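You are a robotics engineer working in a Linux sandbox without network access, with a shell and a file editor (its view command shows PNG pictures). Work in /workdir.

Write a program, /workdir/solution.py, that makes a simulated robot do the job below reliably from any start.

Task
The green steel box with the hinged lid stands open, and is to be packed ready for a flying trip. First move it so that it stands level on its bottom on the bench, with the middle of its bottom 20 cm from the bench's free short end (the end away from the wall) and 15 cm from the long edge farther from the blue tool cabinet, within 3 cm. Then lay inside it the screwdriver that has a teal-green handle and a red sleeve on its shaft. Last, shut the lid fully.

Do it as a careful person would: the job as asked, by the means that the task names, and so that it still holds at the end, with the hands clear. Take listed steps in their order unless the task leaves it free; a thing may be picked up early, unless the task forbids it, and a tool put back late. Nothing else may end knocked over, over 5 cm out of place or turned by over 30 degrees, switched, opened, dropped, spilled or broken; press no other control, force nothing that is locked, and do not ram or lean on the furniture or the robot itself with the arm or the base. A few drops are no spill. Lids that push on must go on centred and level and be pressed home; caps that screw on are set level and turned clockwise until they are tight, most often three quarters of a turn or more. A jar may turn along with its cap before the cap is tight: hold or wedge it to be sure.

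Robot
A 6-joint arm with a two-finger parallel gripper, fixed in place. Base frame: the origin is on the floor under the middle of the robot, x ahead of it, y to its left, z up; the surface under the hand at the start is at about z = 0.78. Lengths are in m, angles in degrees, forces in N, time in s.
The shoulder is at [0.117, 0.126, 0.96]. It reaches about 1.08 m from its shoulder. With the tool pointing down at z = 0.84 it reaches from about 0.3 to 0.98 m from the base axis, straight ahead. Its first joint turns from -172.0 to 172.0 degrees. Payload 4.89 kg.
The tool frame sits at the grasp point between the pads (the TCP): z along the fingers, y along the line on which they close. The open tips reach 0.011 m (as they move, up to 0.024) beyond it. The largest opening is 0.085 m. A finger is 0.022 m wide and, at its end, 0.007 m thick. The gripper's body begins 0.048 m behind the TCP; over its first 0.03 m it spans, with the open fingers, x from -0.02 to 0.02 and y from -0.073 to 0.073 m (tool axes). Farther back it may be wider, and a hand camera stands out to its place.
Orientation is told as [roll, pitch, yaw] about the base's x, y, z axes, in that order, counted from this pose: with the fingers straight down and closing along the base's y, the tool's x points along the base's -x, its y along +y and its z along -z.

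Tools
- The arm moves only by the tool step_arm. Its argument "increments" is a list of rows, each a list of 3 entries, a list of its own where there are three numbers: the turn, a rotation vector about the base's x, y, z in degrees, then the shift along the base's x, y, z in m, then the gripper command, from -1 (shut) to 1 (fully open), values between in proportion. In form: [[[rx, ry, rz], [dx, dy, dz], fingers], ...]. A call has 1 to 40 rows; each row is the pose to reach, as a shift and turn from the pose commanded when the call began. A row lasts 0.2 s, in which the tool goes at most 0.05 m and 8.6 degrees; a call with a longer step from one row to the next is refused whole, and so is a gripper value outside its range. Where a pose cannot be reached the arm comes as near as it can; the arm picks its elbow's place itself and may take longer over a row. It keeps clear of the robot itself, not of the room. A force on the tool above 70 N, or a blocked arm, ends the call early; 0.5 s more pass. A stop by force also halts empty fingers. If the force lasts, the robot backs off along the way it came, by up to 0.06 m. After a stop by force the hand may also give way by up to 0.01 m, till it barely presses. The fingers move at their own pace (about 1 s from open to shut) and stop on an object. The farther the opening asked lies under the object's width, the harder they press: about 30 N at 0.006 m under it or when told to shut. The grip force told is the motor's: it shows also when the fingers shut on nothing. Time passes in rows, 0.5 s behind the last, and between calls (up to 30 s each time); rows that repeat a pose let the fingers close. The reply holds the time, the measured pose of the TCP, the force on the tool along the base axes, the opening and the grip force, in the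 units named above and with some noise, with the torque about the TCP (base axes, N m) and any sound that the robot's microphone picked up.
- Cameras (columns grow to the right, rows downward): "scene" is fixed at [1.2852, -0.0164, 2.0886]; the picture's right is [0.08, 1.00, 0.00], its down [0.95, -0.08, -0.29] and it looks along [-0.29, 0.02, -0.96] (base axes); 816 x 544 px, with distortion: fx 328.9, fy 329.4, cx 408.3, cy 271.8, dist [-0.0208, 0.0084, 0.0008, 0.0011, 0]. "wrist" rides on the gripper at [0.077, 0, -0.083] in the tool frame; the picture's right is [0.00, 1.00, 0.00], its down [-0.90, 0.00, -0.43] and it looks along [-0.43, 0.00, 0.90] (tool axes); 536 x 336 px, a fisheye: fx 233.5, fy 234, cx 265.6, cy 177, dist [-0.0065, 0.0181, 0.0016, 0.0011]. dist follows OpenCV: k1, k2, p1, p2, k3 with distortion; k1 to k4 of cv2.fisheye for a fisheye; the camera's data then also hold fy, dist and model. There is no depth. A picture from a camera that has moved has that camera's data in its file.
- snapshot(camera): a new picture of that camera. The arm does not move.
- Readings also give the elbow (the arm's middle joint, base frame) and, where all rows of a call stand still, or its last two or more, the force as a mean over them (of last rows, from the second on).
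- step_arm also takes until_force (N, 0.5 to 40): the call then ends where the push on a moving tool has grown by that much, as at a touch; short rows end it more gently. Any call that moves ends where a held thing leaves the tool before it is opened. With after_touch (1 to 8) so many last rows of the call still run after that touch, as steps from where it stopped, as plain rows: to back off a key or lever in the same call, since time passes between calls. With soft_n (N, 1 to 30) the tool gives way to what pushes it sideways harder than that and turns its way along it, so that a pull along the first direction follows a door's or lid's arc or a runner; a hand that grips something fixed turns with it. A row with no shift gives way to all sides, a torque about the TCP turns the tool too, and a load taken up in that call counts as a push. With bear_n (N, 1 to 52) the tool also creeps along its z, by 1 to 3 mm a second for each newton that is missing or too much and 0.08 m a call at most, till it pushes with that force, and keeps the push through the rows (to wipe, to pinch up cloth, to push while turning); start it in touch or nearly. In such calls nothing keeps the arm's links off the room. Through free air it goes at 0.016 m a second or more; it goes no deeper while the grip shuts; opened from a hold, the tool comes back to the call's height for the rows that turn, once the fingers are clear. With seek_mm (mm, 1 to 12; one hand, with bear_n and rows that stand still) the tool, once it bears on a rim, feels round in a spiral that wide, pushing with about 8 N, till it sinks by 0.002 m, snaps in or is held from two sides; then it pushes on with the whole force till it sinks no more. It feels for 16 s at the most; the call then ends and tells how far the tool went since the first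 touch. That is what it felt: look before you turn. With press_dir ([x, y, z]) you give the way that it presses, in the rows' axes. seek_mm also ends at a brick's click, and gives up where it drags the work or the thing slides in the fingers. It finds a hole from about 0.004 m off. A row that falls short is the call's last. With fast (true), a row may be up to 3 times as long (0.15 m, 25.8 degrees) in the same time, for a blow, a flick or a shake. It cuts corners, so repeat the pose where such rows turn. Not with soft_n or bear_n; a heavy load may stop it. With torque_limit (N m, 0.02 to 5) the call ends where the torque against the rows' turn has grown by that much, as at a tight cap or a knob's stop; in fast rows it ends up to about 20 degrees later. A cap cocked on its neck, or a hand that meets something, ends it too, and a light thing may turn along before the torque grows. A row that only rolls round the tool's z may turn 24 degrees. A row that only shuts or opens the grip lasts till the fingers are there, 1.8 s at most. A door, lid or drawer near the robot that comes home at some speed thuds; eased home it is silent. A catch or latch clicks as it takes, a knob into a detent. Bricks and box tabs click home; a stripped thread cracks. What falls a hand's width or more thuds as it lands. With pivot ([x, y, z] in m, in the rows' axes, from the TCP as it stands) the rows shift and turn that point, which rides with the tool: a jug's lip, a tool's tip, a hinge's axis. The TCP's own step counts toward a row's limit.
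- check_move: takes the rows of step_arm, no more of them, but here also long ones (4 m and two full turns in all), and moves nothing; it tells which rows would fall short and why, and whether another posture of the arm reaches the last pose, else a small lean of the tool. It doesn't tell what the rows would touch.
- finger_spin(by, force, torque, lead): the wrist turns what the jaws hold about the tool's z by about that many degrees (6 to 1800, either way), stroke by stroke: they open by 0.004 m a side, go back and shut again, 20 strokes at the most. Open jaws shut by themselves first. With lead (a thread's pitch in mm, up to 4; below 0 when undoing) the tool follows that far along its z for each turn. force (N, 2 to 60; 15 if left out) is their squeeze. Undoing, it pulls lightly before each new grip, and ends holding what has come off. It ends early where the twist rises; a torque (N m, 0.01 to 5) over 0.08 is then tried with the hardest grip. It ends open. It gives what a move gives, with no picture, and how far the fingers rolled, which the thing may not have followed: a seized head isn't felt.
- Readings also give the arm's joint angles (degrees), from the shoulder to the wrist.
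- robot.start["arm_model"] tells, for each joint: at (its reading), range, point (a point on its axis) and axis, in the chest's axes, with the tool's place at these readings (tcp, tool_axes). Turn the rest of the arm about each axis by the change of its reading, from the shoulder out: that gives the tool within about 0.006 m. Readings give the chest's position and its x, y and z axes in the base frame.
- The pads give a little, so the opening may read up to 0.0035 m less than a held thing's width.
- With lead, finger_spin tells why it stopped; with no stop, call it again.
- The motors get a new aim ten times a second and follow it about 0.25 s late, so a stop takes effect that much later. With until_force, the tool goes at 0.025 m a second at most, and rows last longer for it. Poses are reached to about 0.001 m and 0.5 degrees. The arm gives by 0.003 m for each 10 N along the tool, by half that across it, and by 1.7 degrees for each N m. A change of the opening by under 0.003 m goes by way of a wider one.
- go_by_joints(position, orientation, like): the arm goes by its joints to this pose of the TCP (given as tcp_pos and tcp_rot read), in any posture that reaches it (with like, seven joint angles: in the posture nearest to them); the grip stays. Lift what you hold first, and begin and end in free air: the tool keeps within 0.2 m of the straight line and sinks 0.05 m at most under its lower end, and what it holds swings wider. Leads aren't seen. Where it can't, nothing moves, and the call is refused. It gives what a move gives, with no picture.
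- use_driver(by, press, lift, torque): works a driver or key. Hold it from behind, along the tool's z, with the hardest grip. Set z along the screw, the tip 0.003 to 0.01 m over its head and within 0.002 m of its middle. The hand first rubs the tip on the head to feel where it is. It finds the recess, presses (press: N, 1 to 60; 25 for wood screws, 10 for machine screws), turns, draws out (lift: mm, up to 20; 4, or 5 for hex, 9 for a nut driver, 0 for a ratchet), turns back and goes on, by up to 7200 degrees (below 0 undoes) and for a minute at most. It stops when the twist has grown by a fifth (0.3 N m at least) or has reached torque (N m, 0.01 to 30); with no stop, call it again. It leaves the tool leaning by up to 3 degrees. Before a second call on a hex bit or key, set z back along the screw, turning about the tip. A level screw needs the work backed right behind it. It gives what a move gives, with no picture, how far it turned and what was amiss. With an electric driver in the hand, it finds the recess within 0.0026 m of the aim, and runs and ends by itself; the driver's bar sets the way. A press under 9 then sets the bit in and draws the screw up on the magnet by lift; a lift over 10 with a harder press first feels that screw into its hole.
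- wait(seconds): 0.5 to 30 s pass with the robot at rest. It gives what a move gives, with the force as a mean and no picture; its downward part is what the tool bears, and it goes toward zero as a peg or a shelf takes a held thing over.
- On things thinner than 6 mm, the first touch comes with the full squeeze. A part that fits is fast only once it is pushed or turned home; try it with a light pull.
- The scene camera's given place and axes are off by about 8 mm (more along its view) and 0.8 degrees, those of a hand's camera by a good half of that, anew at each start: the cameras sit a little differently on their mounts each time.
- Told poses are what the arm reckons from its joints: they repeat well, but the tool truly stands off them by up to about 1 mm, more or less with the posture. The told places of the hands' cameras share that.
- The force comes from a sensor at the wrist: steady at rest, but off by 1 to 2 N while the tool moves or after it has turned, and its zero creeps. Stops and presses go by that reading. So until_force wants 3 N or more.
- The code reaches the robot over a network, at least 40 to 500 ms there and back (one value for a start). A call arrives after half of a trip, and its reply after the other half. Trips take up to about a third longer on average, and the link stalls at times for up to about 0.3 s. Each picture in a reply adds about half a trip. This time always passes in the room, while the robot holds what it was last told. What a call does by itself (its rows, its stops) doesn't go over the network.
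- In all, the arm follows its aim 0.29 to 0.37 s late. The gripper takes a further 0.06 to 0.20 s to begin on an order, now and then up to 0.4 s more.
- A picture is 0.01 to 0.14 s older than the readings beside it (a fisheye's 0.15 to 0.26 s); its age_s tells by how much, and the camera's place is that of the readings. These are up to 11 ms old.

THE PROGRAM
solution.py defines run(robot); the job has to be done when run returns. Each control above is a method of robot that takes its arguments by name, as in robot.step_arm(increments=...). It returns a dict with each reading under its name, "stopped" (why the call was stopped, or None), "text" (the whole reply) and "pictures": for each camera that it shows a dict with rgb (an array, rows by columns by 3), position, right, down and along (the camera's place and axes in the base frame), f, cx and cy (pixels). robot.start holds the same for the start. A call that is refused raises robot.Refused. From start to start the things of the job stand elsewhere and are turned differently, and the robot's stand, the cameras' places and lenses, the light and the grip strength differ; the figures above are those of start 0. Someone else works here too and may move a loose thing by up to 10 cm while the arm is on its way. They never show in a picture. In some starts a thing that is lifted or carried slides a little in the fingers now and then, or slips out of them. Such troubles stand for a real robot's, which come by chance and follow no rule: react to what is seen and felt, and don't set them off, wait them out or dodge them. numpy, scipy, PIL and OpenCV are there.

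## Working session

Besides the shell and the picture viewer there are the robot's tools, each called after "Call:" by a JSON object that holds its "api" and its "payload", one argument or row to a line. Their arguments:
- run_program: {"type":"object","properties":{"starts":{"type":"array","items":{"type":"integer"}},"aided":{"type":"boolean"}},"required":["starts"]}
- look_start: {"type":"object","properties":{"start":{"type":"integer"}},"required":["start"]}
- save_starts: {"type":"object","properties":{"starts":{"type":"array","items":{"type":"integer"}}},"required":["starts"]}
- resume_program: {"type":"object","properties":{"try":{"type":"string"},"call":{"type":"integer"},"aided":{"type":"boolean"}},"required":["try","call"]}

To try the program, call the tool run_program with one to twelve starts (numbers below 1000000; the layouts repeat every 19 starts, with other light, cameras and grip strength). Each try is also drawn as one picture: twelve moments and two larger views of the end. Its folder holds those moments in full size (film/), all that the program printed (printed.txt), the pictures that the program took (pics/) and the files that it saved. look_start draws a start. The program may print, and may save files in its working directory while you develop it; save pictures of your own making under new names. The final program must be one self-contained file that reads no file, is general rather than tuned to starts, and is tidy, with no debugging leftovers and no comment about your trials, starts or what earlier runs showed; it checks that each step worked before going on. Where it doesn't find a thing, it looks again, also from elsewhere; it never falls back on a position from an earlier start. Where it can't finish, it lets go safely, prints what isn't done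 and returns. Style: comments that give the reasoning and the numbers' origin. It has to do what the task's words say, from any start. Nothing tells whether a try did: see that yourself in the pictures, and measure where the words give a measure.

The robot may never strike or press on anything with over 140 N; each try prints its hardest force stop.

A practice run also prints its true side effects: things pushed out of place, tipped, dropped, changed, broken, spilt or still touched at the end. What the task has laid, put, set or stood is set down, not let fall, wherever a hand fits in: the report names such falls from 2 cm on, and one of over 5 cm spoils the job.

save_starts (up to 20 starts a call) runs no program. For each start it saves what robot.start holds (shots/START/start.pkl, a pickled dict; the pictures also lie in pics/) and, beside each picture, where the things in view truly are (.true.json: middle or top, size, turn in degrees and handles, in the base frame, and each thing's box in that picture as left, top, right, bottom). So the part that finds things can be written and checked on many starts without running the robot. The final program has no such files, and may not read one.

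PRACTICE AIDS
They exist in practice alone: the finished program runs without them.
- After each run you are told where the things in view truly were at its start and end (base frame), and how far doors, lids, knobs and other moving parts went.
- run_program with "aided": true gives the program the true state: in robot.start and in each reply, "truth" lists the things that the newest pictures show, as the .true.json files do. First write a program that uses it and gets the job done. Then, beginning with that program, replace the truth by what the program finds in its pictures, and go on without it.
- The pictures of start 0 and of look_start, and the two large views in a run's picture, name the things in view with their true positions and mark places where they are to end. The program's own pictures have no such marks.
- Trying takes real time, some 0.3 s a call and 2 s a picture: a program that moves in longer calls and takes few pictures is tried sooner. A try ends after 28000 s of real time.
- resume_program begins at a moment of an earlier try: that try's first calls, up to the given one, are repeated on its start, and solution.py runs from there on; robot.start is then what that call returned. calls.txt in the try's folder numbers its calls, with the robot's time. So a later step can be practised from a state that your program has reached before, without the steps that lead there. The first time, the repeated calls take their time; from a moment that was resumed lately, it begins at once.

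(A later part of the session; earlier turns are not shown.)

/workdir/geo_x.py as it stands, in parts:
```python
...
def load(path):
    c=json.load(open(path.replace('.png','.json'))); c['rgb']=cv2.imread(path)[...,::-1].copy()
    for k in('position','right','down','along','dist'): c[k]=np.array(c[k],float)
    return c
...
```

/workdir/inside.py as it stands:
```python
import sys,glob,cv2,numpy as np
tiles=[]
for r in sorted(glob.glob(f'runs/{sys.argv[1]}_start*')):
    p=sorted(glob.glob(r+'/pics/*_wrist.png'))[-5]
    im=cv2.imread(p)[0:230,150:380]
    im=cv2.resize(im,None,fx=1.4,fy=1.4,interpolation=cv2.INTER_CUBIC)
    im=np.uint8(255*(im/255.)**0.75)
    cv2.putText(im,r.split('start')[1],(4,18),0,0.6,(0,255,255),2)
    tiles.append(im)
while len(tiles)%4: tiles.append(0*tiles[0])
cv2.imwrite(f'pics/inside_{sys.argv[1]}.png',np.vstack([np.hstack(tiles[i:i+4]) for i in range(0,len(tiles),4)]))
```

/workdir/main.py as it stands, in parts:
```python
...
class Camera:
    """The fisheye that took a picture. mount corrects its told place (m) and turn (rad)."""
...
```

View /workdir/pics/inside_029.png

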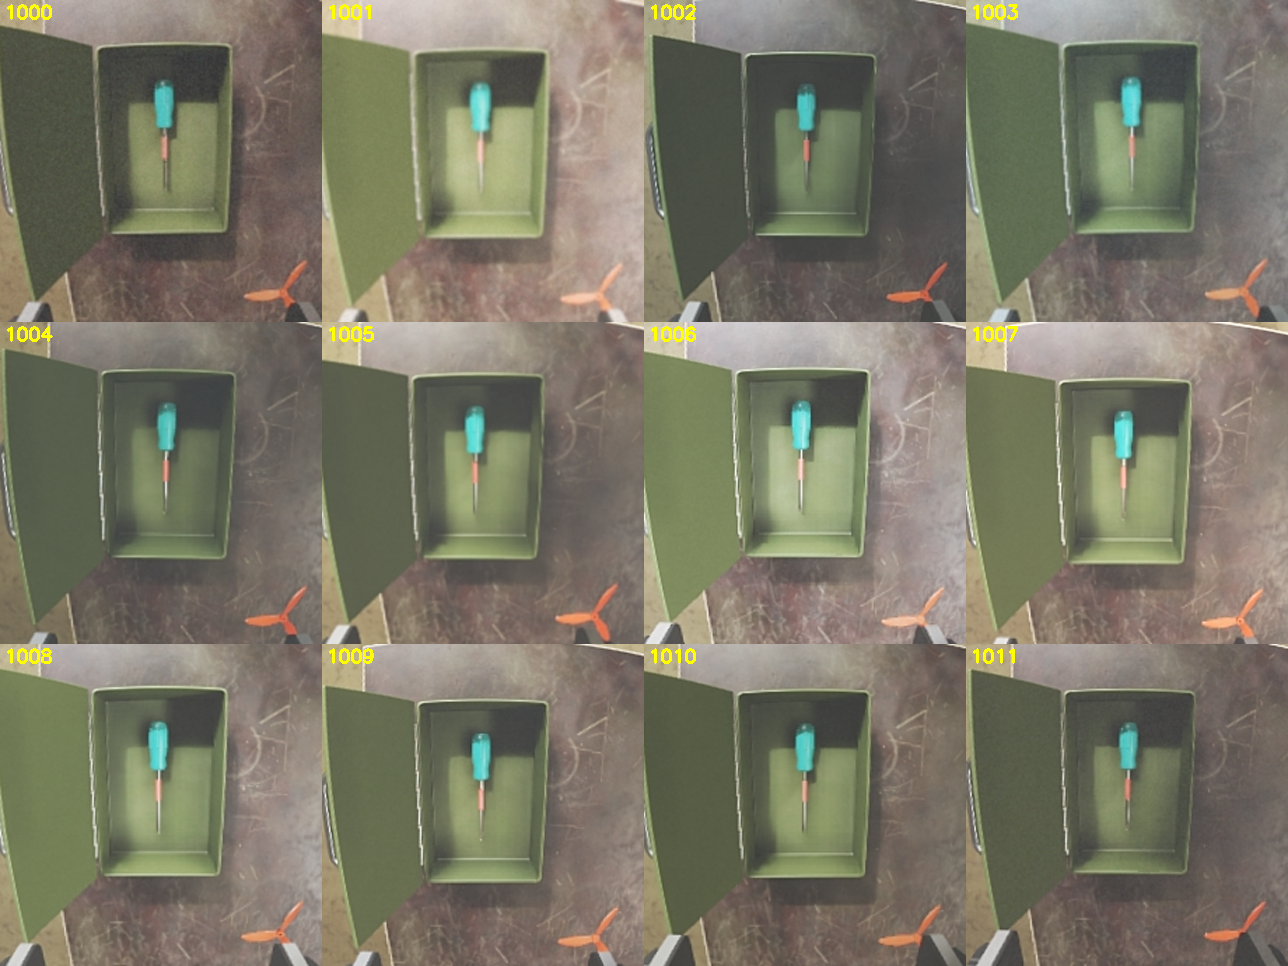

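Call:
{"api": "run_program", "payload": {
  "starts": [1012,1013,1014,1015,1016,1017,1018,50321,73144,208877,431902,777013],
  "aided": false
}}

```text
start 1012: the program ran to its end; ended at 223 s after 118 calls; force stops 0; side effects: none; picture: runs/030_start1012/film.png
truly, at the start (base frame, m): steel battery box middle [0.906, -0.102, 0.817], turned 0.0 degrees; bare bench edge top [0.98, -0.075, 0.78], turned 180.0 degrees; teal screwdriver middle [0.502, 0.462, 0.791], turned 77.0 degrees; steel battery box top [0.906, -0.102, 0.783], turned 0.0 degrees; battery box lid middle [0.906, -0.009, 0.927], turned to 105.0 degrees (shut 0.0, open 105.0)
truly, at the end (base frame, m): steel battery box middle [0.558, -0.043, 0.817], turned -179.0 degrees; bare bench edge top [0.98, -0.075, 0.78], turned 180.0 degrees; battery box lid middle [0.558, -0.041, 0.859], turned to -0.0 degrees (shut 0.0, open 105.0); orange left-turning propeller middle [0.8, 0.125, 0.783], turned -81.0 degrees
truly, parts that move: battery box lid turns from 0 (shut) to 105 (open) degrees: 105 at the start, -0 to 105 on the way, -0 at the end; roll stick turns from 0 (shut) to 22 (open) degrees: -0 at the start, -0 to -0 on the way, -0 at the end; transmitter model wheel turns from 0 (shut) to 360 (open) degrees: -0 at the start, -0 to -0 on the way, -0 at the end; pitch stick turns from 0 (shut) to 24 (open) degrees: -0.1 at the start, -0.1 to -0.1 on the way, -0.1 at the end; transmitter select key slides from 0 (shut) to 1 (open) mm: -0 at the start, -0 to -0 on the way, -0 at the end; transmitter back key slides from 0 (shut) to 1 (open) mm: -0 at the start, -0 to -0 on the way, -0 at the end; transmitter cal key slides from 0 (shut) to 1 (open) mm: -0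 at the start, -0 to -0 on the way, -0 at the end; beeper switch turns from -16 (shut) to 16 (open) degrees: -16 at the start, -16 to -16 on the way, -16 at the end
Looking again: the box is no longer where it was.
Done: the box stands 4 mm from its place, with the screwdriver inside and the lid shut.

start 1013: the program ran to its end; ended at 201 s after 106 calls; force stops 0; side effects: none; picture: runs/030_start1013/film.png
truly, at the start (base frame, m): steel battery box middle [0.949, -0.067, 0.817], turned 0.0 degrees; bare bench edge top [1.03, -0.075, 0.78], turned 180.0 degrees; teal screwdriver middle [0.552, 0.462, 0.791], turned 77.0 degrees; steel battery box top [0.949, -0.067, 0.783], turned 0.0 degrees; battery box lid middle [0.949, 0.026, 0.927], turned to 105.0 degrees (shut 0.0, open 105.0)
truly, at the end (base frame, m): steel battery box middle [0.607, -0.051, 0.817], turned -179.0 degrees; bare bench edge top [1.03, -0.075, 0.78], turned 180.0 degrees; battery box lid middle [0.607, -0.049, 0.859], turned to -0.0 degrees (shut 0.0, open 105.0); orange left-turning propeller middle [0.85, 0.125, 0.783], turned -81.0 degrees
truly, parts that move: battery box lid turns from 0 (shut) to 105 (open) degrees: 105 at the start, -0 to 105 on the way, -0 at the end; roll stick turns from 0 (shut) to 22 (open) degrees: -0 at the start, -0 to -0 on the way, -0 at the end; transmitter model wheel turns from 0 (shut) to 360 (open) degrees: -0 at the start, -0 to -0 on the way, -0 at the end; pitch stick turns from 0 (shut) to 24 (open) degrees: -0.1 at the start, -0.1 to -0.1 on the way, -0.1 at the end; transmitter select key slides from 0 (shut) to 1 (open) mm: -0 at the start, -0 to -0 on the way, -0 at the end; beeper switch turns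 from -16 (shut) to 16 (open) degrees: -16 at the start, -16 to -16 on the way, -16 at the end; front right motor turns from 0 (shut) to 360 (open) degrees: -0 at the start, -0 to -0 on the way, -0 at the end
Done: the box stands 2 mm from its place, with the screwdriver inside and the lid shut.

start 1014: the program ran to its end; ended at 208 s after 106 calls; force stops 0; side effects: none; picture: runs/030_start1014/film.png
truly, at the start (base frame, m): steel battery box middle [0.728, -0.026, 0.817], turned 0.0 degrees; bare bench edge top [1.08, -0.075, 0.78], turned 180.0 degrees; teal screwdriver middle [0.602, 0.462, 0.791], turned 77.0 degrees; steel battery box top [0.728, -0.026, 0.783], turned 0.0 degrees; battery box lid middle [0.728, 0.067, 0.927], turned to 105.0 degrees (shut 0.0, open 105.0)
truly, at the end (base frame, m): steel battery box middle [0.66, -0.046, 0.817], turned -180.0 degrees; bare bench edge top [1.08, -0.075, 0.78], turned 180.0 degrees; battery box lid middle [0.66, -0.043, 0.859], turned to -0.0 degrees (shut 0.0, open 105.0); orange left-turning propeller middle [0.9, 0.125, 0.783], turned -81.0 degrees
truly, parts that move: battery box lid turns from 0 (shut) to 105 (open) degrees: 105 at the start, -0 to 105 on the way, -0 at the end; roll stick turns from 0 (shut) to 22 (open) degrees: -0 at the start, -0 to -0 on the way, -0 at the end; transmitter model wheel turns from 0 (shut) to 360 (open) degrees: -0 at the start, -0 to -0 on the way, -0 at the end; pitch stick turns from 0 (shut) to 24 (open) degrees: -0.1 at the start, -0.1 to -0.1 on the way, -0.1 at the end; front right motor turns from 0 (shut) to 360 (open) degrees: -0 at the start, -0 to -0 on the way, -0 at the end
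Done: the box stands 6 mm from its place, with the screwdriver inside and the lid shut.

start 1015: the program ran to its end; ended at 227 s after 121 calls; force stops 0; side effects: none; picture: runs/030_start1015/film.png
truly, at the start (base frame, m): steel battery box middle [0.631, -0.129, 0.817], turned 0.0 degrees; bare bench edge top [0.98, -0.075, 0.78], turned 180.0 degrees; teal screwdriver middle [0.502, 0.462, 0.791], turned 77.0 degrees; steel battery box top [0.631, -0.129, 0.783], turned 0.0 degrees; battery box lid middle [0.631, -0.036, 0.927], turned to 105.0 degrees (shut 0.0, open 105.0)
truly, at the end (base frame, m): steel battery box middle [0.559, -0.048, 0.817], turned -179.0 degrees; bare bench edge top [0.98, -0.075, 0.78], turned 180.0 degrees; battery box lid middle [0.559, -0.046, 0.859], turned to -0.0 degrees (shut 0.0, open 105.0); orange left-turning propeller middle [0.8, 0.125, 0.783], turned -81.0 degrees
truly, parts that move: battery box lid turns from 0 (shut) to 105 (open) degrees: 105 at the start, -0 to 105 on the way, -0 at the end; beeper switch turns from -16 (shut) to 16 (open) degrees: -16 at the start, -16 to -16 on the way, -16 at the end; roll stick turns from 0 (shut) to 22 (open) degrees: -0 at the start, -0 to -0 on the way, -0 at the end; transmitter model wheel turns from 0 (shut) to 360 (open) degrees: -0 at the start, -0 to -0 on the way, -0 at the end; pitch stick turns from 0 (shut) to 24 (open) degrees: -0.1 at the start, -0.1 to -0.1 on the way, -0.1 at the end; transmitter select key slides from 0 (shut) to 1 (open) mm: -0 at the start, -0 to -0 on the way, -0 at the end; arm switch turns from -16 (shut) to 16 (open) degrees: -16 at the start, -16 to -16 on the way, -16 at the end; transmitter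 back key slides from 0 (shut) to 1 (open) mm: -0 at the start, -0 to -0 on the way, -0 at the end
Looking again: the box is no longer where it was.
Done: the box stands 3 mm from its place, with the screwdriver inside and the lid shut.

start 1016: the program ran to its end; ended at 233 s after 122 calls; force stops 0; side effects: none; picture: runs/030_start1016/film.png
truly, at the start (base frame, m): steel battery box middle [1.037, -0.125, 0.817], turned 0.0 degrees; bare bench edge top [1.03, -0.125, 0.78], turned 180.0 degrees; teal screwdriver middle [0.552, 0.412, 0.791], turned 77.0 degrees; steel battery box top [1.037, -0.125, 0.783], turned 0.0 degrees; battery box lid middle [1.037, -0.032, 0.927], turned to 105.0 degrees (shut 0.0, open 105.0)
truly, at the end (base frame, m): steel battery box middle [0.605, -0.095, 0.817], turned -179.0 degrees; bare bench edge top [1.03, -0.125, 0.78], turned 180.0 degrees; battery box lid middle [0.605, -0.093, 0.859], turned to -0.0 degrees (shut 0.0, open 105.0); orange left-turning propeller middle [0.85, 0.076, 0.783], turned -81.0 degrees
truly, parts that move: battery box lid turns from 0 (shut) to 105 (open) degrees: 105 at the start, -0 to 105 on the way, -0 at the end; roll stick turns from 0 (shut) to 22 (open) degrees: -0 at the start, -0 to -0 on the way, -0 at the end; transmitter model wheel turns from 0 (shut) to 360 (open) degrees: -0 at the start, -0 to -0 on the way, -0 at the end; pitch stick turns from 0 (shut) to 24 (open) degrees: -0.1 at the start, -0.1 to -0.1 on the way, -0.1 at the end; beeper switch turns from -16 (shut) to 16 (open) degrees: -16 at the start, -16 to -16 on the way, -16 at the end; transmitter select key slides from 0 (shut) to 1 (open) mm: -0 at the start, -0 to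 -0 on the way, -0 at the end; front right motor turns from 0 (shut) to 360 (open) degrees: -0 at the start, -0 to -0 on the way, -0 at the end
Done: the box stands 3 mm from its place, with the screwdriver inside and the lid shut.

start 1017: the program ran to its end; ended at 222 s after 117 calls; force stops 0; side effects: none; picture: runs/030_start1017/film.png
truly, at the start (base frame, m): steel battery box middle [0.969, -0.09, 0.817], turned 0.0 degrees; bare bench edge top [1.03, -0.025, 0.78], turned 180.0 degrees; teal screwdriver middle [0.552, 0.512, 0.791], turned 77.0 degrees; steel battery box top [0.969, -0.09, 0.783], turned 0.0 degrees; battery box lid middle [0.969, 0.003, 0.927], turned to 105.0 degrees (shut 0.0, open 105.0); red screwdriver middle [0.637, 0.301, 0.792], turned -95.0 degrees; steel tweezers middle [0.571, 0.372, 0.782], turned -174.0 degrees; white parts tray middle [0.726, 0.326, 0.797], turned -178.0 degrees; 200 mm cable tie middle [0.632, 0.458, 0.796], turned 97.0 degrees; striped hex driver middle [0.566, 0.431, 0.787], turned -82.0 degrees; grey shrink tube middle [0.627, 0.436, 0.784], turned 102.0 degrees; 250 mm cable tie middle [0.644, 0.457, 0.783], turned 96.0 degrees; black hex driver middle [0.58, 0.469, 0.787], turned 105.0 degrees; 250 mm cable tie middle [0.656, 0.459, 0.783], turned 96.0 degrees; 200 mm cable tie middle [0.66, 0.461, 0.784], turned 96.0 degrees; 250 mm cable tie middle [0.669, 0.458, 0.783], turned 96.0 degrees
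truly, at the end (base frame, m): steel battery box middle [0.606, 0.001, 0.817], turned -178.0 degrees; bare bench edge top [1.03, -0.025, 0.78], turned 180.0 degrees; battery box lid middle [0.606, 0.003, 0.859], turned to -0.0 degrees (shut 0.0, open 105.0); orange left-turning propeller middle [0.85, 0.176, 0.783], turned -81.0 degrees
truly, parts that move: battery box lid turns from 0 (shut) to 105 (open) degrees: 105 at the start, -0 to 105 on the way, -0 at the end; transmitter model wheel turns from 0 (shut) to 360 (open) degrees: -0 at the start, -0 to -0 on the way, -0 at the end; roll stick turns from 0 (shut) to 22 (open) degrees: -0 at the start, -0 to -0 on the way, -0 at the end; pitch stick turns from 0 (shut) to 24 (open) degrees: -0.1 at the start, -0.1 to -0.1 on the way, -0.1 at the end; transmitter select key slides from 0 (shut) to 1 (open) mm: -0 at the start, -0 to -0 on the way, -0 at the end; beeper switch turns from -16 (shut) to 16 (open) degrees: -16 at the start, -16 to -16 on the way, -16 at the end
The screwdriver is no longer where it was.
Done: the box stands 1 mm from its place, with the screwdriver inside and the lid shut.

start 1018: the program ran to its end; ended at 217 s after 119 calls; force stops 0; side effects: none; picture: runs/030_start1018/film.png
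truly, at the start (base frame, m): steel battery box middle [0.879, -0.1, 0.817], turned 0.0 degrees; bare bench edge top [1.08, -0.075, 0.78], turned 180.0 degrees; teal screwdriver middle [0.602, 0.462, 0.791], turned 77.0 degrees; steel battery box top [0.879, -0.1, 0.783], turned 0.0 degrees; battery box lid middle [0.879, -0.007, 0.927], turned to 105.0 degrees (shut 0.0, open 105.0)
truly, at the end (base frame, m): steel battery box middle [0.657, -0.04, 0.817], turned -179.0 degrees; bare bench edge top [1.08, -0.075, 0.78], turned 180.0 degrees; battery box lid middle [0.657, -0.038, 0.859], turned to -0.0 degrees (shut 0.0, open 105.0); orange left-turning propeller middle [0.9, 0.125, 0.783], turned -81.0 degrees
truly, parts that move: battery box lid turns from 0 (shut) to 105 (open) degrees: 105 at the start, -0 to 105 on the way, -0 at the end; roll stick turns from 0 (shut) to 22 (open) degrees: -0 at the start, -0 to -0 on the way, -0 at the end; transmitter model wheel turns from 0 (shut) to 360 (open) degrees: -0 at the start, -0 to -0 on the way, -0 at the end; pitch stick turns from 0 (shut) to 24 (open) degrees: -0.1 at the start, -0.1 to -0.1 on the way, -0.1 at the end; front right motor turns from 0 (shut) to 360 (open) degrees: -0 at the start, -0 to -0 on the way, -0 at the end
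Looking again: the box is no longer where it was.
Done: the box stands 8 mm from its place, with the screwdriver inside and the lid shut.

start 50321: the program ran to its end; ended at 228 s after 120 calls; force stops 0; side effects: none; picture: runs/030_start50321/film.png
truly, at the start (base frame, m): steel battery box middle [1.037, -0.125, 0.817], turned 0.0 degrees; bare bench edge top [1.03, -0.125, 0.78], turned 180.0 degrees; teal screwdriver middle [0.552, 0.412, 0.791], turned 77.0 degrees; steel battery box top [1.037, -0.125, 0.783], turned 0.0 degrees; battery box lid middle [1.037, -0.032, 0.927], turned to 105.0 degrees (shut 0.0, open 105.0); blue screwdriver middle [0.465, 0.383, 0.792], turned -109.0 degrees; grey nut driver middle [0.512, 0.374, 0.792], turned -102.0 degrees; striped hex driver middle [0.566, 0.331, 0.787], turned -82.0 degrees; black hex driver middle [0.58, 0.369, 0.787], turned 105.0 degrees; steel tweezers middle [0.571, 0.272, 0.782], turned -174.0 degrees; orange precision screwdriver middle [0.61, 0.369, 0.787], turned -92.0 degrees; 200 mm cable tie middle [0.632, 0.358, 0.796], turned 97.0 degrees; grey shrink tube middle [0.627, 0.336, 0.784], turned 102.0 degrees; 150 mm cable tie middle [0.626, 0.378, 0.783], turned -77.0 degrees; 200 mm cable tie middle [0.634, 0.387, 0.784], turned -78.0 degrees; 250 mm cable tie middle [0.644, 0.357, 0.783], turned 96.0 degrees
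truly, at the end (base frame, m): steel battery box middle [0.608, -0.099, 0.817], turned -179.0 degrees; bare bench edge top [1.03, -0.125, 0.78], turned 180.0 degrees; battery box lid middle [0.608, -0.097, 0.859], turned to -0.0 degrees (shut 0.0, open 105.0); orange left-turning propeller middle [0.85, 0.076, 0.783], turned -81.0 degrees
truly, parts that move: battery box lid turns from 0 (shut) to 105 (open) degrees: 105 at the start, -0 to 105 on the way, -0 at the end; roll stick turns from 0 (shut) to 22 (open) degrees: -0 at the start, -0 to -0 on the way, -0 at the end; transmitter model wheel turns from 0 (shut) to 360 (open) degrees: -0 at the start, -0 to -0 on the way, -0 at the end; pitch stick turns from 0 (shut) to 24 (open) degrees: -0.1 at the start, -0.1 to -0.1 on the way, -0.1 at the end; beeper switch turns from -16 (shut) to 16 (open) degrees: -16 at the start, -16 to -16 on the way, -16 at the end; transmitter select key slides from 0 (shut) to 1 (open) mm: -0 at the start, -0 to -0 on the way, -0 at the end; front right motor turns from 0 (shut) to 360 (open) degrees: -0 at the start, -0 to -0 on the way, -0 at the end
Done: the box stands 2 mm from its place, with the screwdriver inside and the lid shut.

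start 73144: the program ran to its end; ended at 244 s after 124 calls; force stops 0; side effects: none; picture: runs/030_start73144/film.png
truly, at the start (base frame, m): steel battery box middle [1.009, -0.182, 0.817], turned 0.0 degrees; bare bench edge top [1.03, -0.125, 0.78], turned 180.0 degrees; teal screwdriver middle [0.552, 0.412, 0.791], turned 77.0 degrees; steel battery box top [1.009, -0.182, 0.783], turned 0.0 degrees; battery box lid middle [1.009, -0.089, 0.927], turned to 105.0 degrees (shut 0.0, open 105.0)
truly, at the end (base frame, m): steel battery box middle [0.609, -0.097, 0.817], turned -180.0 degrees; bare bench edge top [1.03, -0.125, 0.78], turned 180.0 degrees; battery box lid middle [0.609, -0.095, 0.859], turned to -0.0 degrees (shut 0.0, open 105.0); orange left-turning propeller middle [0.85, 0.076, 0.783], turned -81.0 degrees
truly, parts that move: battery box lid turns from 0 (shut) to 105 (open) degrees: 105 at the start, -0 to 105 on the way, -0 at the end; roll stick turns from 0 (shut) to 22 (open) degrees: -0 at the start, -0 to -0 on the way, -0 at the end; transmitter model wheel turns from 0 (shut) to 360 (open) degrees: -0 at the start, -0 to -0 on the way, -0 at the end; pitch stick turns from 0 (shut) to 24 (open) degrees: -0.1 at the start, -0.1 to -0.1 on the way, -0.1 at the end; beeper switch turns from -16 (shut) to 16 (open) degrees: -16 at the start, -16 to -16 on the way, -16 at the end; throttle stick turns from -24 (shut) to 24 (open) degrees: -24 at the start, -24 to -24 on the way, -24 at the end; front right motor turns from 0 (shut) to 360 (open) degrees: -0 at the start, -0 to -0 on the way, -0 at the end
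Done: the box stands 4 mm from its place, with the screwdriver inside and the lid shut.

start 208877: the program ran to its end; ended at 185 s after 100 calls; force stops 0; side effects: none; picture: runs/030_start208877/film.png
truly, at the start (base frame, m): steel battery box middle [0.969, -0.09, 0.817], turned 0.0 degrees; bare bench edge top [1.03, -0.025, 0.78], turned 180.0 degrees; teal screwdriver middle [0.552, 0.512, 0.791], turned 77.0 degrees; steel battery box top [0.969, -0.09, 0.783], turned 0.0 degrees; battery box lid middle [0.969, 0.003, 0.927], turned to 105.0 degrees (shut 0.0, open 105.0)
truly, at the end (base frame, m): steel battery box middle [0.609, 0.009, 0.817], turned -179.0 degrees; bare bench edge top [1.03, -0.025, 0.78], turned 180.0 degrees; battery box lid middle [0.609, 0.012, 0.859], turned to -0.0 degrees (shut 0.0, open 105.0); orange left-turning propeller middle [0.85, 0.176, 0.783], turned -81.0 degrees
truly, parts that move: battery box lid turns from 0 (shut) to 105 (open) degrees: 105 at the start, -0 to 105 on the way, -0 at the end; transmitter model wheel turns from 0 (shut) to 360 (open) degrees: -0 at the start, -0 to -0 on the way, -0 at the end; roll stick turns from 0 (shut) to 22 (open) degrees: -0 at the start, -0 to -0 on the way, -0 at the end; pitch stick turns from 0 (shut) to 24 (open) degrees: -0.1 at the start, -0.1 to -0.1 on the way, -0.1 at the end; transmitter select key slides from 0 (shut) to 1 (open) mm: -0 at the start, -0 to -0 on the way, -0 at the end; beeper switch turns from -16 (shut) to 16 (open) degrees: -16 at the start, -16 to -16 on the way, -16 at the end; front right motor turns from 0 (shut) to 360 (open) degrees: -0 at the start, -0 to -0 on the way, -0 at the end
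Done: the box stands 12 mm from its place, with the screwdriver inside and the lid shut.

start 431902: the program ran to its end; ended at 318 s after 179 calls; force stops 0; side effects: none; picture: runs/030_start431902/film.png
truly, at the start (base frame, m): steel battery box middle [1.009, -0.182, 0.817], turned 0.0 degrees; bare bench edge top [1.03, -0.125, 0.78], turned 180.0 degrees; teal screwdriver middle [0.552, 0.412, 0.791], turned 77.0 degrees; steel battery box top [1.009, -0.182, 0.783], turned 0.0 degrees; battery box lid middle [1.009, -0.089, 0.927], turned to 105.0 degrees (shut 0.0, open 105.0)
truly, at the end (base frame, m): steel battery box middle [0.609, -0.096, 0.817], turned -179.0 degrees; bare bench edge top [1.03, -0.125, 0.78], turned 180.0 degrees; battery box lid middle [0.609, -0.094, 0.859], turned to -0.0 degrees (shut 0.0, open 105.0); orange left-turning propeller middle [0.85, 0.075, 0.783], turned -81.0 degrees
truly, parts that move: battery box lid turns from 0 (shut) to 105 (open) degrees: 105 at the start, -0 to 105 on the way, -0 at the end; roll stick turns from 0 (shut) to 22 (open) degrees: -0 at the start, -0 to -0 on the way, -0 at the end; transmitter model wheel turns from 0 (shut) to 360 (open) degrees: -0 at the start, -0 to -0 on the way, -0 at the end; pitch stick turns from 0 (shut) to 24 (open) degrees: -0.1 at the start, -0.1 to -0.1 on the way, -0.1 at the end; beeper switch turns from -16 (shut) to 16 (open) degrees: -16 at the start, -16 to -16 on the way, -16 at the end; throttle stick turns from -24 (shut) to 24 (open) degrees: -24 at the start, -24 to -24 on the way, -24 at the end; front right motor turns from 0 (shut) to 360 (open) degrees: -0 at the start, -0 to -0 on the way, -0 at the end
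Looking again: a move was cut short (stopped in row 10: the held thing left the tool; the commanded pose is now the measured one).
Done: the box stands 4 mm from its place, with the screwdriver inside and the lid shut.

start 777013: the program ran to its end; ended at 412 s after 248 calls; force stops 0; side effects: none; picture: runs/030_start777013/film.png
truly, at the start (base frame, m): steel battery box middle [0.631, -0.129, 0.817], turned 0.0 degrees; bare bench edge top [0.98, -0.075, 0.78], turned 180.0 degrees; teal screwdriver middle [0.502, 0.462, 0.791], turned 77.0 degrees; steel battery box top [0.631, -0.129, 0.783], turned 0.0 degrees; battery box lid middle [0.631, -0.036, 0.927], turned to 105.0 degrees (shut 0.0, open 105.0); steel tweezers middle [0.521, 0.322, 0.782], turned -174.0 degrees; red screwdriver middle [0.587, 0.251, 0.792], turned -95.0 degrees; 200 mm cable tie middle [0.582, 0.407, 0.796], turned 97.0 degrees; striped hex driver middle [0.516, 0.381, 0.787], turned -82.0 degrees; black hex driver middle [0.53, 0.419, 0.787], turned 105.0 degrees; grey shrink tube middle [0.577, 0.385, 0.784], turned 102.0 degrees; 250 mm cable tie middle [0.594, 0.407, 0.783], turned 96.0 degrees; grey nut driver middle [0.462, 0.424, 0.792], turned -102.0 degrees; orange precision screwdriver middle [0.56, 0.419, 0.787], turned -92.0 degrees; 250 mm cable tie middle [0.606, 0.409, 0.783], turned 96.0 degrees; 250 mm cable tie middle [0.599, 0.419, 0.783], turned 96.0 degrees
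truly, at the end (base frame, m): steel battery box middle [0.559, -0.044, 0.817], turned -179.0 degrees; bare bench edge top [0.98, -0.075, 0.78], turned 180.0 degrees; battery box lid middle [0.559, -0.042, 0.859], turned to -0.0 degrees (shut 0.0, open 105.0); orange left-turning propeller middle [0.8, 0.125, 0.783], turned -81.0 degrees
truly, parts that move: battery box lid turns from 0 (shut) to 105 (open) degrees: 105 at the start, -0 to 105 on the way, -0 at the end; roll stick turns from 0 (shut) to 22 (open) degrees: -0 at the start, -0 to -0 on the way, -0 at the end; transmitter model wheel turns from 0 (shut) to 360 (open) degrees: -0 at the start, -0 to -0 on the way, -0 at the end; pitch stick turns from 0 (shut) to 24 (open) degrees: -0.1 at the start, -0.1 to -0.1 on the way, -0.1 at the end; transmitter select key slides from 0 (shut) to 1 (open) mm: -0 at the start, -0 to -0 on the way, -0 at the end; transmitter back key slides from 0 (shut) to 1 (open) mm: -0 at the start, -0 to -0 on the way, -0 at the end; transmitter cal key slides from 0 (shut) to 1 (open) mm: -0 at the start, -0 to -0 on the way, -0 at the end; front right motor turns from 0 (shut) to 360 (open) degrees: -0 at the start, -0 to -0 on the way, -0 at the end
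Looking again: the box is no longer where it was.
Looking again: the screwdriver slipped out of the fingers.
Looking again: a move was cut short (stopped in row 7: the held thing left the tool; the commanded pose is now the measured one).
Looking again: a move was cut short (stopped in row 9: the held thing left the tool; the commanded pose is now the measured one).
Done: the box stands 5 mm from its place, with the screwdriver inside and the lid shut.
```

```bash
cd /workdir && python3 inside.py 030; python3 - <<'E'
import math
d={1012:((.558,-.043),(.98,-.075)),1013:((.607,-.051),(1.03,-.075)),1014:((.66,-.046),(1.08,-.075)),1015:((.559,-.048),(.98,-.075)),1016:((.605,-.095),(1.03,-.125)),1017:((.606,.001),(1.03,-.025)),1018:((.657,-.04),(1.08,-.075)),50321:((.608,-.099),(1.03,-.125)),73144:((.609,-.097),(1.03,-.125)),208877:((.609,.009),(1.03,-.025)),431902:((.609,-.096),(1.03,-.125)),777013:((.559,-.044),(.98,-.075))}
for k,(b,e) in d.items(): print(k, round(1000*math.hypot(b[0]-e[0]+.42,b[1]-e[1]-.025),1))
E
ls runs/030_start777013/pics | grep png | wc -l; cat mont.py
```

```text
1012 7.3
1013 3.2
1014 4.0
1015 2.2
1016 7.1
1017 4.1
1018 10.4
50321 2.2
73144 3.2
208877 9.1
431902 4.1
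777013 6.1
49
import sys,cv2,numpy as np,os
def mont(files,out,cols=2,scale=1.5):
    ims=[]
    for f in files:
        m=cv2.imread(f) if isinstance(f,str) else f
        m=cv2.resize(m,None,fx=scale,fy=scale,interpolation=cv2.INTER_CUBIC)
        if isinstance(f,str): cv2.putText(m,f.split('/')[1][:12]+' '+os.path.basename(f)[:9],(5,20),0,0.6,(0,255,255),2)
        ims.append(m)
    h=max(m.shape[0] for m in ims); w=max(m.shape[1] for m in ims); rows=(len(ims)+cols-1)//cols
    o=np.zeros((rows*h,cols*w,3),np.uint8)
    for i,m in enumerate(ims): o[i//cols*h:i//cols*h+m.shape[0],i%cols*w:i%cols*w+m.shape[1]]=m
    cv2.imwrite(out,o)
if __name__=='__main__':
    mont(sys.argv[3:],'pics/m.png',int(sys.argv[1]),float(sys.argv[2]))
```

View /workdir/pics/inside_030.png

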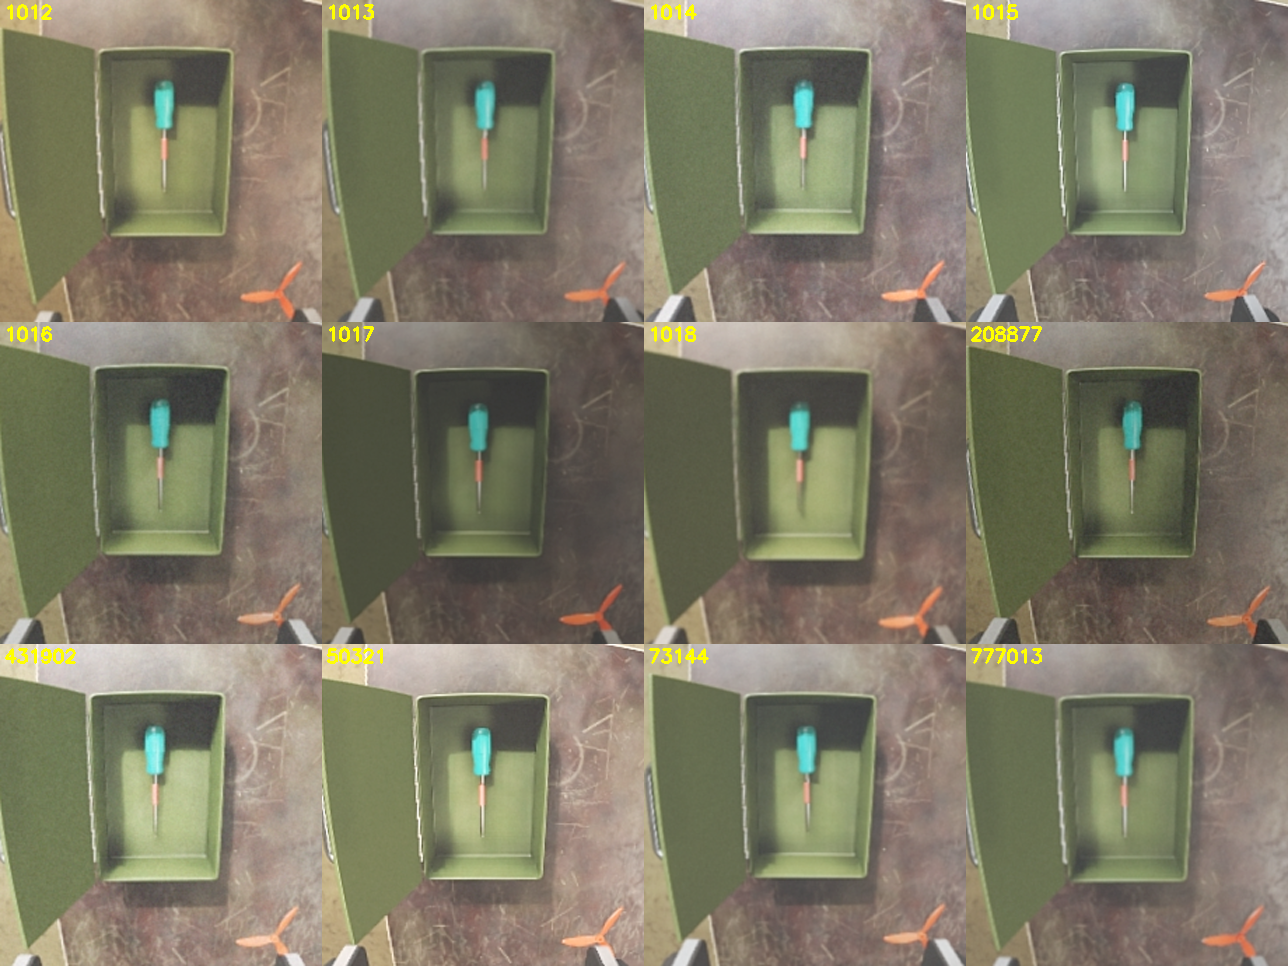

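View /workdir/runs/030_start777013/film.png

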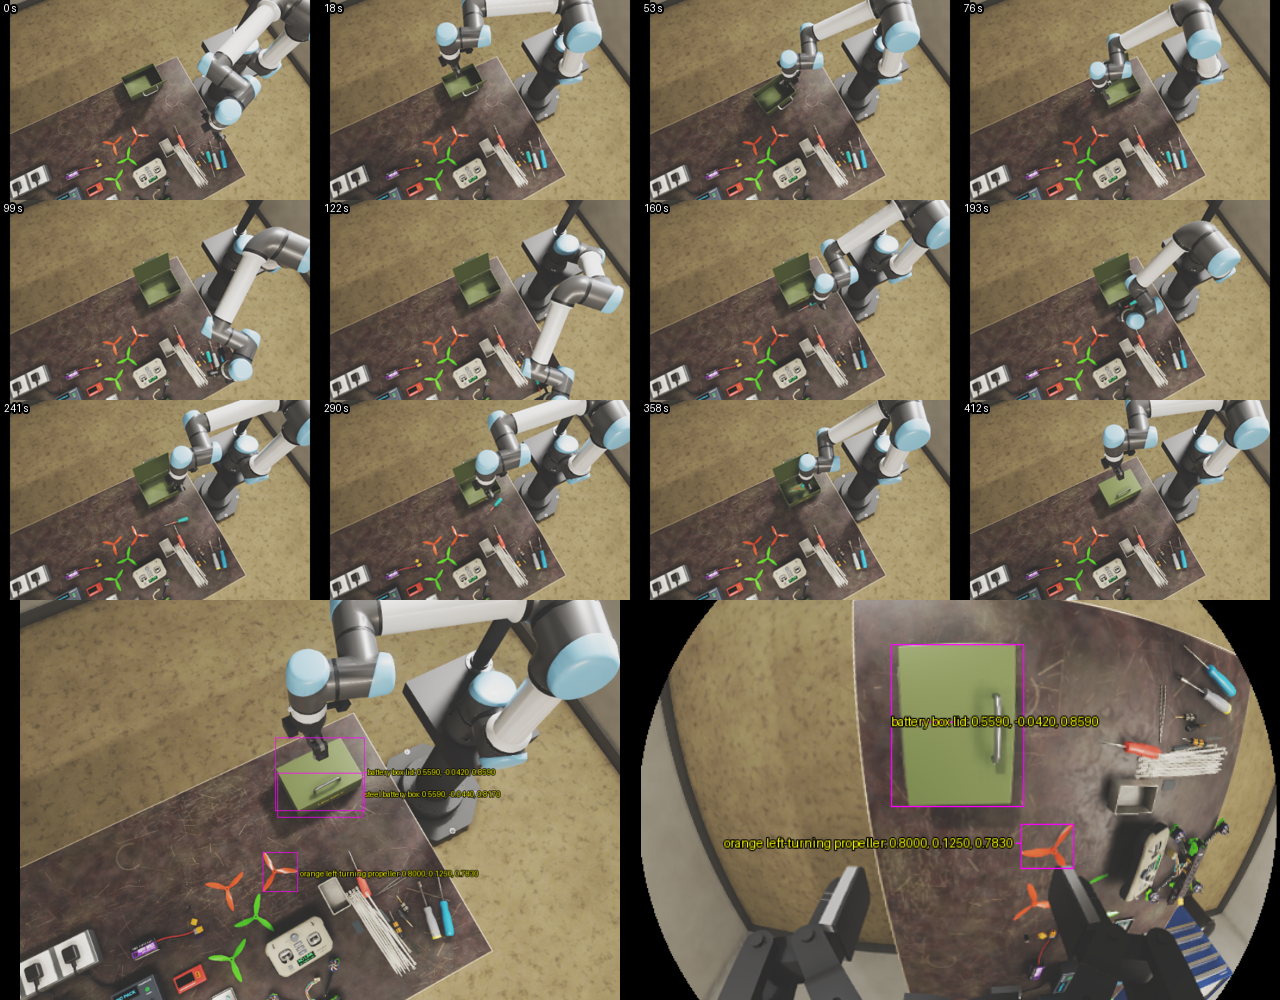

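```bash
cd /workdir && python3 - <<'E'
import glob,json,cv2,numpy as np,main as M
def view(p):
    j=json.load(open(p[:-3]+'json')); j=j.get('camera',j) if isinstance(j.get('camera',0),dict) else j
    pic={k:(np.array(v) if isinstance(v,list) else v) for k,v in j.items()}
    pic['rgb']=cv2.imread(p)[...,::-1].copy(); return pic
for r in ['029_start1011','030_start1012','030_start1015','030_start1018','030_start777013']:
    out=[]
    for p in sorted(glob.glob(f'runs/{r}/pics/*_wrist.png'))[4:10]:
        pic=view(p); c=M.Camera(pic,np.zeros(6)); out.append(f"{p[-13:-10]}:{np.round(c.origin,2).tolist()}")
    print(r,' '.join(out))
E
ls runs/030_start431902/film
```

```text
029_start1011 015:[0.75, -0.05, 1.19] 021:[0.8, -0.15, 0.98] 027:[0.75, -0.1, 1.19] 030:[0.76, -0.01, 1.2] 037:[0.75, -0.05, 0.98] 041:[0.75, -0.05, 0.92]
030_start1012 015:[0.75, -0.06, 1.19] 022:[0.8, -0.16, 0.98] 026:[0.8, -0.16, 0.92] 032:[0.75, -0.1, 1.19] 038:[0.8, -0.16, 0.98] 042:[0.8, -0.16, 0.92]
030_start1015 015:[0.59, -0.1, 1.2] 022:[0.53, -0.19, 0.98] 028:[0.59, -0.13, 1.2] 032:[0.67, -0.09, 1.2] 039:[0.63, -0.17, 0.98] 043:[0.62, -0.16, 0.92]
030_start1018 015:[0.76, -0.05, 1.2] 021:[0.77, -0.16, 0.98] 027:[0.76, -0.1, 1.2] 030:[0.75, -0.03, 1.19] 037:[0.82, -0.1, 0.98] 041:[0.82, -0.1, 0.92]
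030_start777013 015:[0.59, -0.1, 1.2] 021:[0.53, -0.19, 0.98] 027:[0.58, -0.13, 1.2] 030:[0.66, -0.08, 1.2] 037:[0.62, -0.16, 0.98] 041:[0.61, -0.15, 0.92]
00_0s.png
01_19s.png
02_44s.png
03_67s.png
04_86s.png
05_108s.png
06_138s.png
07_167s.png
08_200s.png
09_236s.png
10_277s.png
11_318s.png
```

View /workdir/runs/030_start431902/film.png

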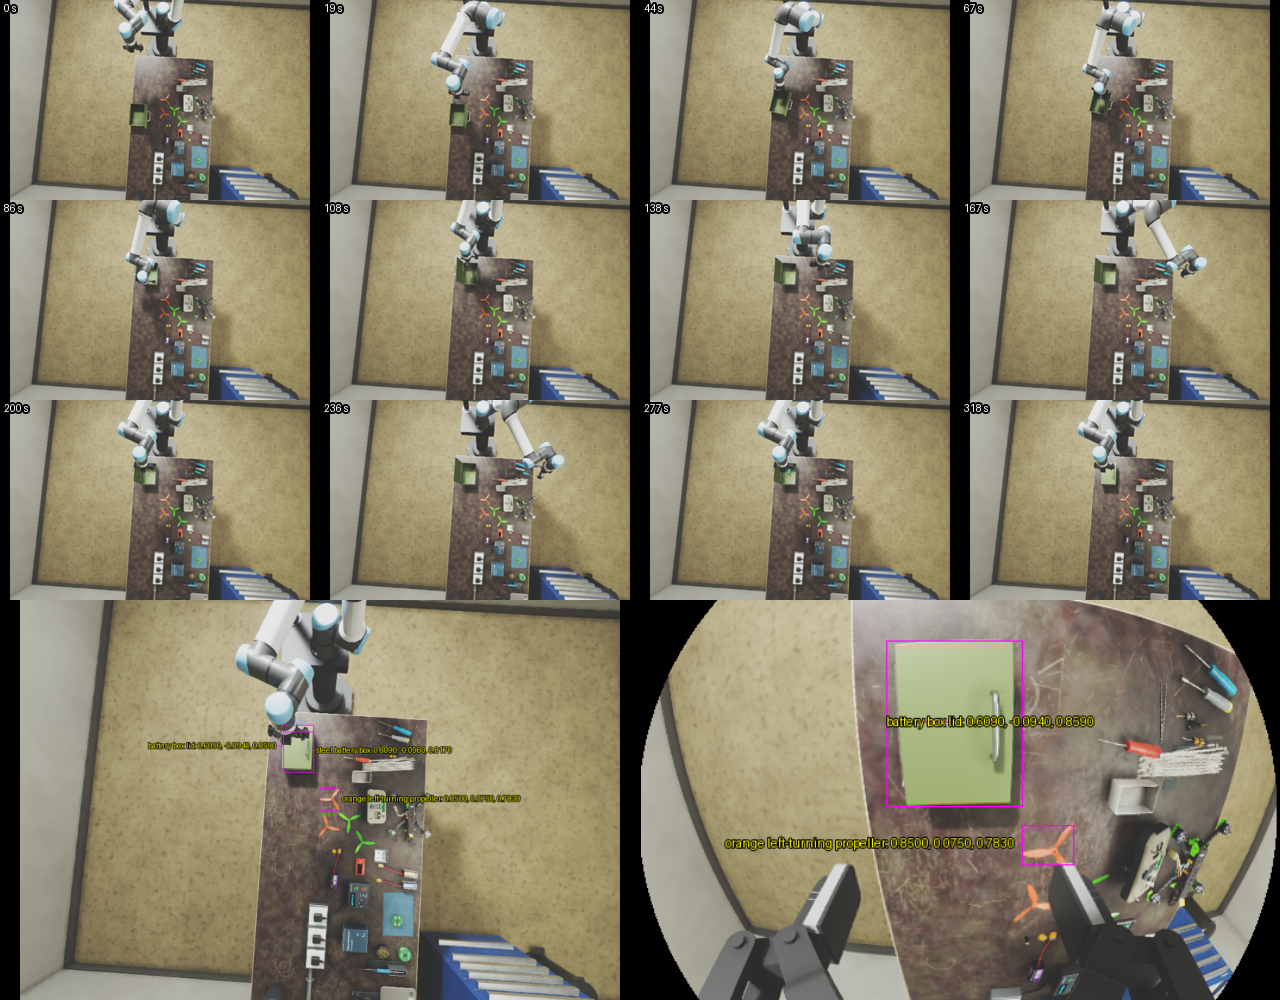

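```bash
cd /workdir && python3 mont.py 2 1.15 runs/030_start1012/pics/0{22,26,38,42}_wrist.png; cat runs/030_start1012/pics/026_wrist.json | head -c 900; echo; sed -n 1,40p runs/030_start1012/calls.txt | tr '\n' ';'; cat lg.py; cat dev_tail.py
```

```text
{"position": [0.8009, -0.1577, 0.9228], "right": [-1.0, 0.0011, 0.0015], "down": [0.0017, 0.9041, 0.4271], "along": [-0.0009, 0.4271, -0.9041], "f": 233.5, "cx": 265.6, "cy": 177.0, "fy": 234.0, "dist": [-0.0065, 0.0181, 0.0016, 0.0011], "model": "fisheye", "age_s": 0.216}
1 2.7 s step_arm;2 3.8 s wait;3 4.0 s snapshot;4 6.9 s step_arm;5 8.1 s wait;6 8.2 s snapshot;7 11.6 s step_arm;8 12.8 s wait;9 12.9 s snapshot;10 18.3 s step_arm;11 19.4 s wait;12 19.6 s snapshot;13 20.0 s check_move;14 23.3 s step_arm;15 30.8 s step_arm;16 32.0 s wait;17 32.1 s snapshot;18 35.6 s step_arm;19 36.8 s wait;20 36.9 s snapshot;21 38.6 s step_arm;22 41.1 s step_arm;23 44.4 s step_arm;24 45.5 s wait;25 45.7 s snapshot;26 46.0 s check_move;27 49.3 s step_arm;28 57.1 s step_arm;29 58.2 s wait;30 58.4 s snapshot;31 61.7 s step_arm;32 62.8 s wait;33 62.9 s snapshot;34 64.8 s step_arm;35 66.4 s step_arm;36 67.5 s wait;37 69.4 s step_arm;38 74.9 s step_arm;39 83.0 s step_arm;40 85.8 s step_arm;import pickle,numpy as np,cv2
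from mont import mont
def L(r): return pickle.load(open(f'runs/{r}/log.pkl','rb'))
def th(l,name,key='centre'):
    for t in l['truth']:
        if t['name']==name and key in t: return t
def bgr(l): return np.ascontiguousarray(l['pic']['rgb'][...,::-1])
def lab(im,s):
    im=im.copy(); cv2.putText(im,s,(4,14),0,0.45,(0,255,255),1); return im


# ======== development wrapper ========
import pickle, sys, traceback
_LOG = []
_run = run
class _Spy:
    def __init__(s, robot): s._r = robot; s.start = robot.start; s.Refused = robot.Refused; s.truth = None; s.calls = []
    def __getattr__(s, name):
        f = getattr(s._r, name)
        def g(**k):
            r = f(**k)
            if name == 'snapshot': s.truth = r.get('truth')
            elif name != 'check_move':
                st = [x.name for x in traceback.extract_stack()[:-1] if x.name not in ('follow', 'g')][-2:]
                s.calls.append((st, r['time_s'], r['tcp_pos'], r['tcp_rot'], r['force'], r['opening'], (r['stopped'] or '')[:50], [x for x in r['text'].split('\n') if 'heard' in x]))
            return r
        return g
_look = Job.look
def _spy_look(self):
    v = _look(self)
    tag = '/'.join(x.name for x in traceback.extract_stack()[-3:-1])
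    _LOG.append(dict(tag=tag, pic=v.picture, truth=self.robot.truth or [], read={k: x for k, x in v.readings.items() if k not in ('pictures', 'truth')},
                     mount=self.mount, gain=self.gain, box=self.box and tuple(self.box), driver=self.driver and tuple(self.driver), goal=self.goal and tuple(self.goal)))
    return v
Job.look = _spy_look
def run(robot):
    spy = _Spy(robot)
    try:
        if 'prepare' in globals():
            job = Job(spy); prepare(job); spy.start = job.arm.settle(); print('prepared')
        _run(spy)
    finally:
        pickle.dump(_LOG, open('log.pkl', 'wb'))
        open('moves.txt', 'w').write('\n'.join(' '.join(map(str, c)) for c in spy.calls) + '\n')
```

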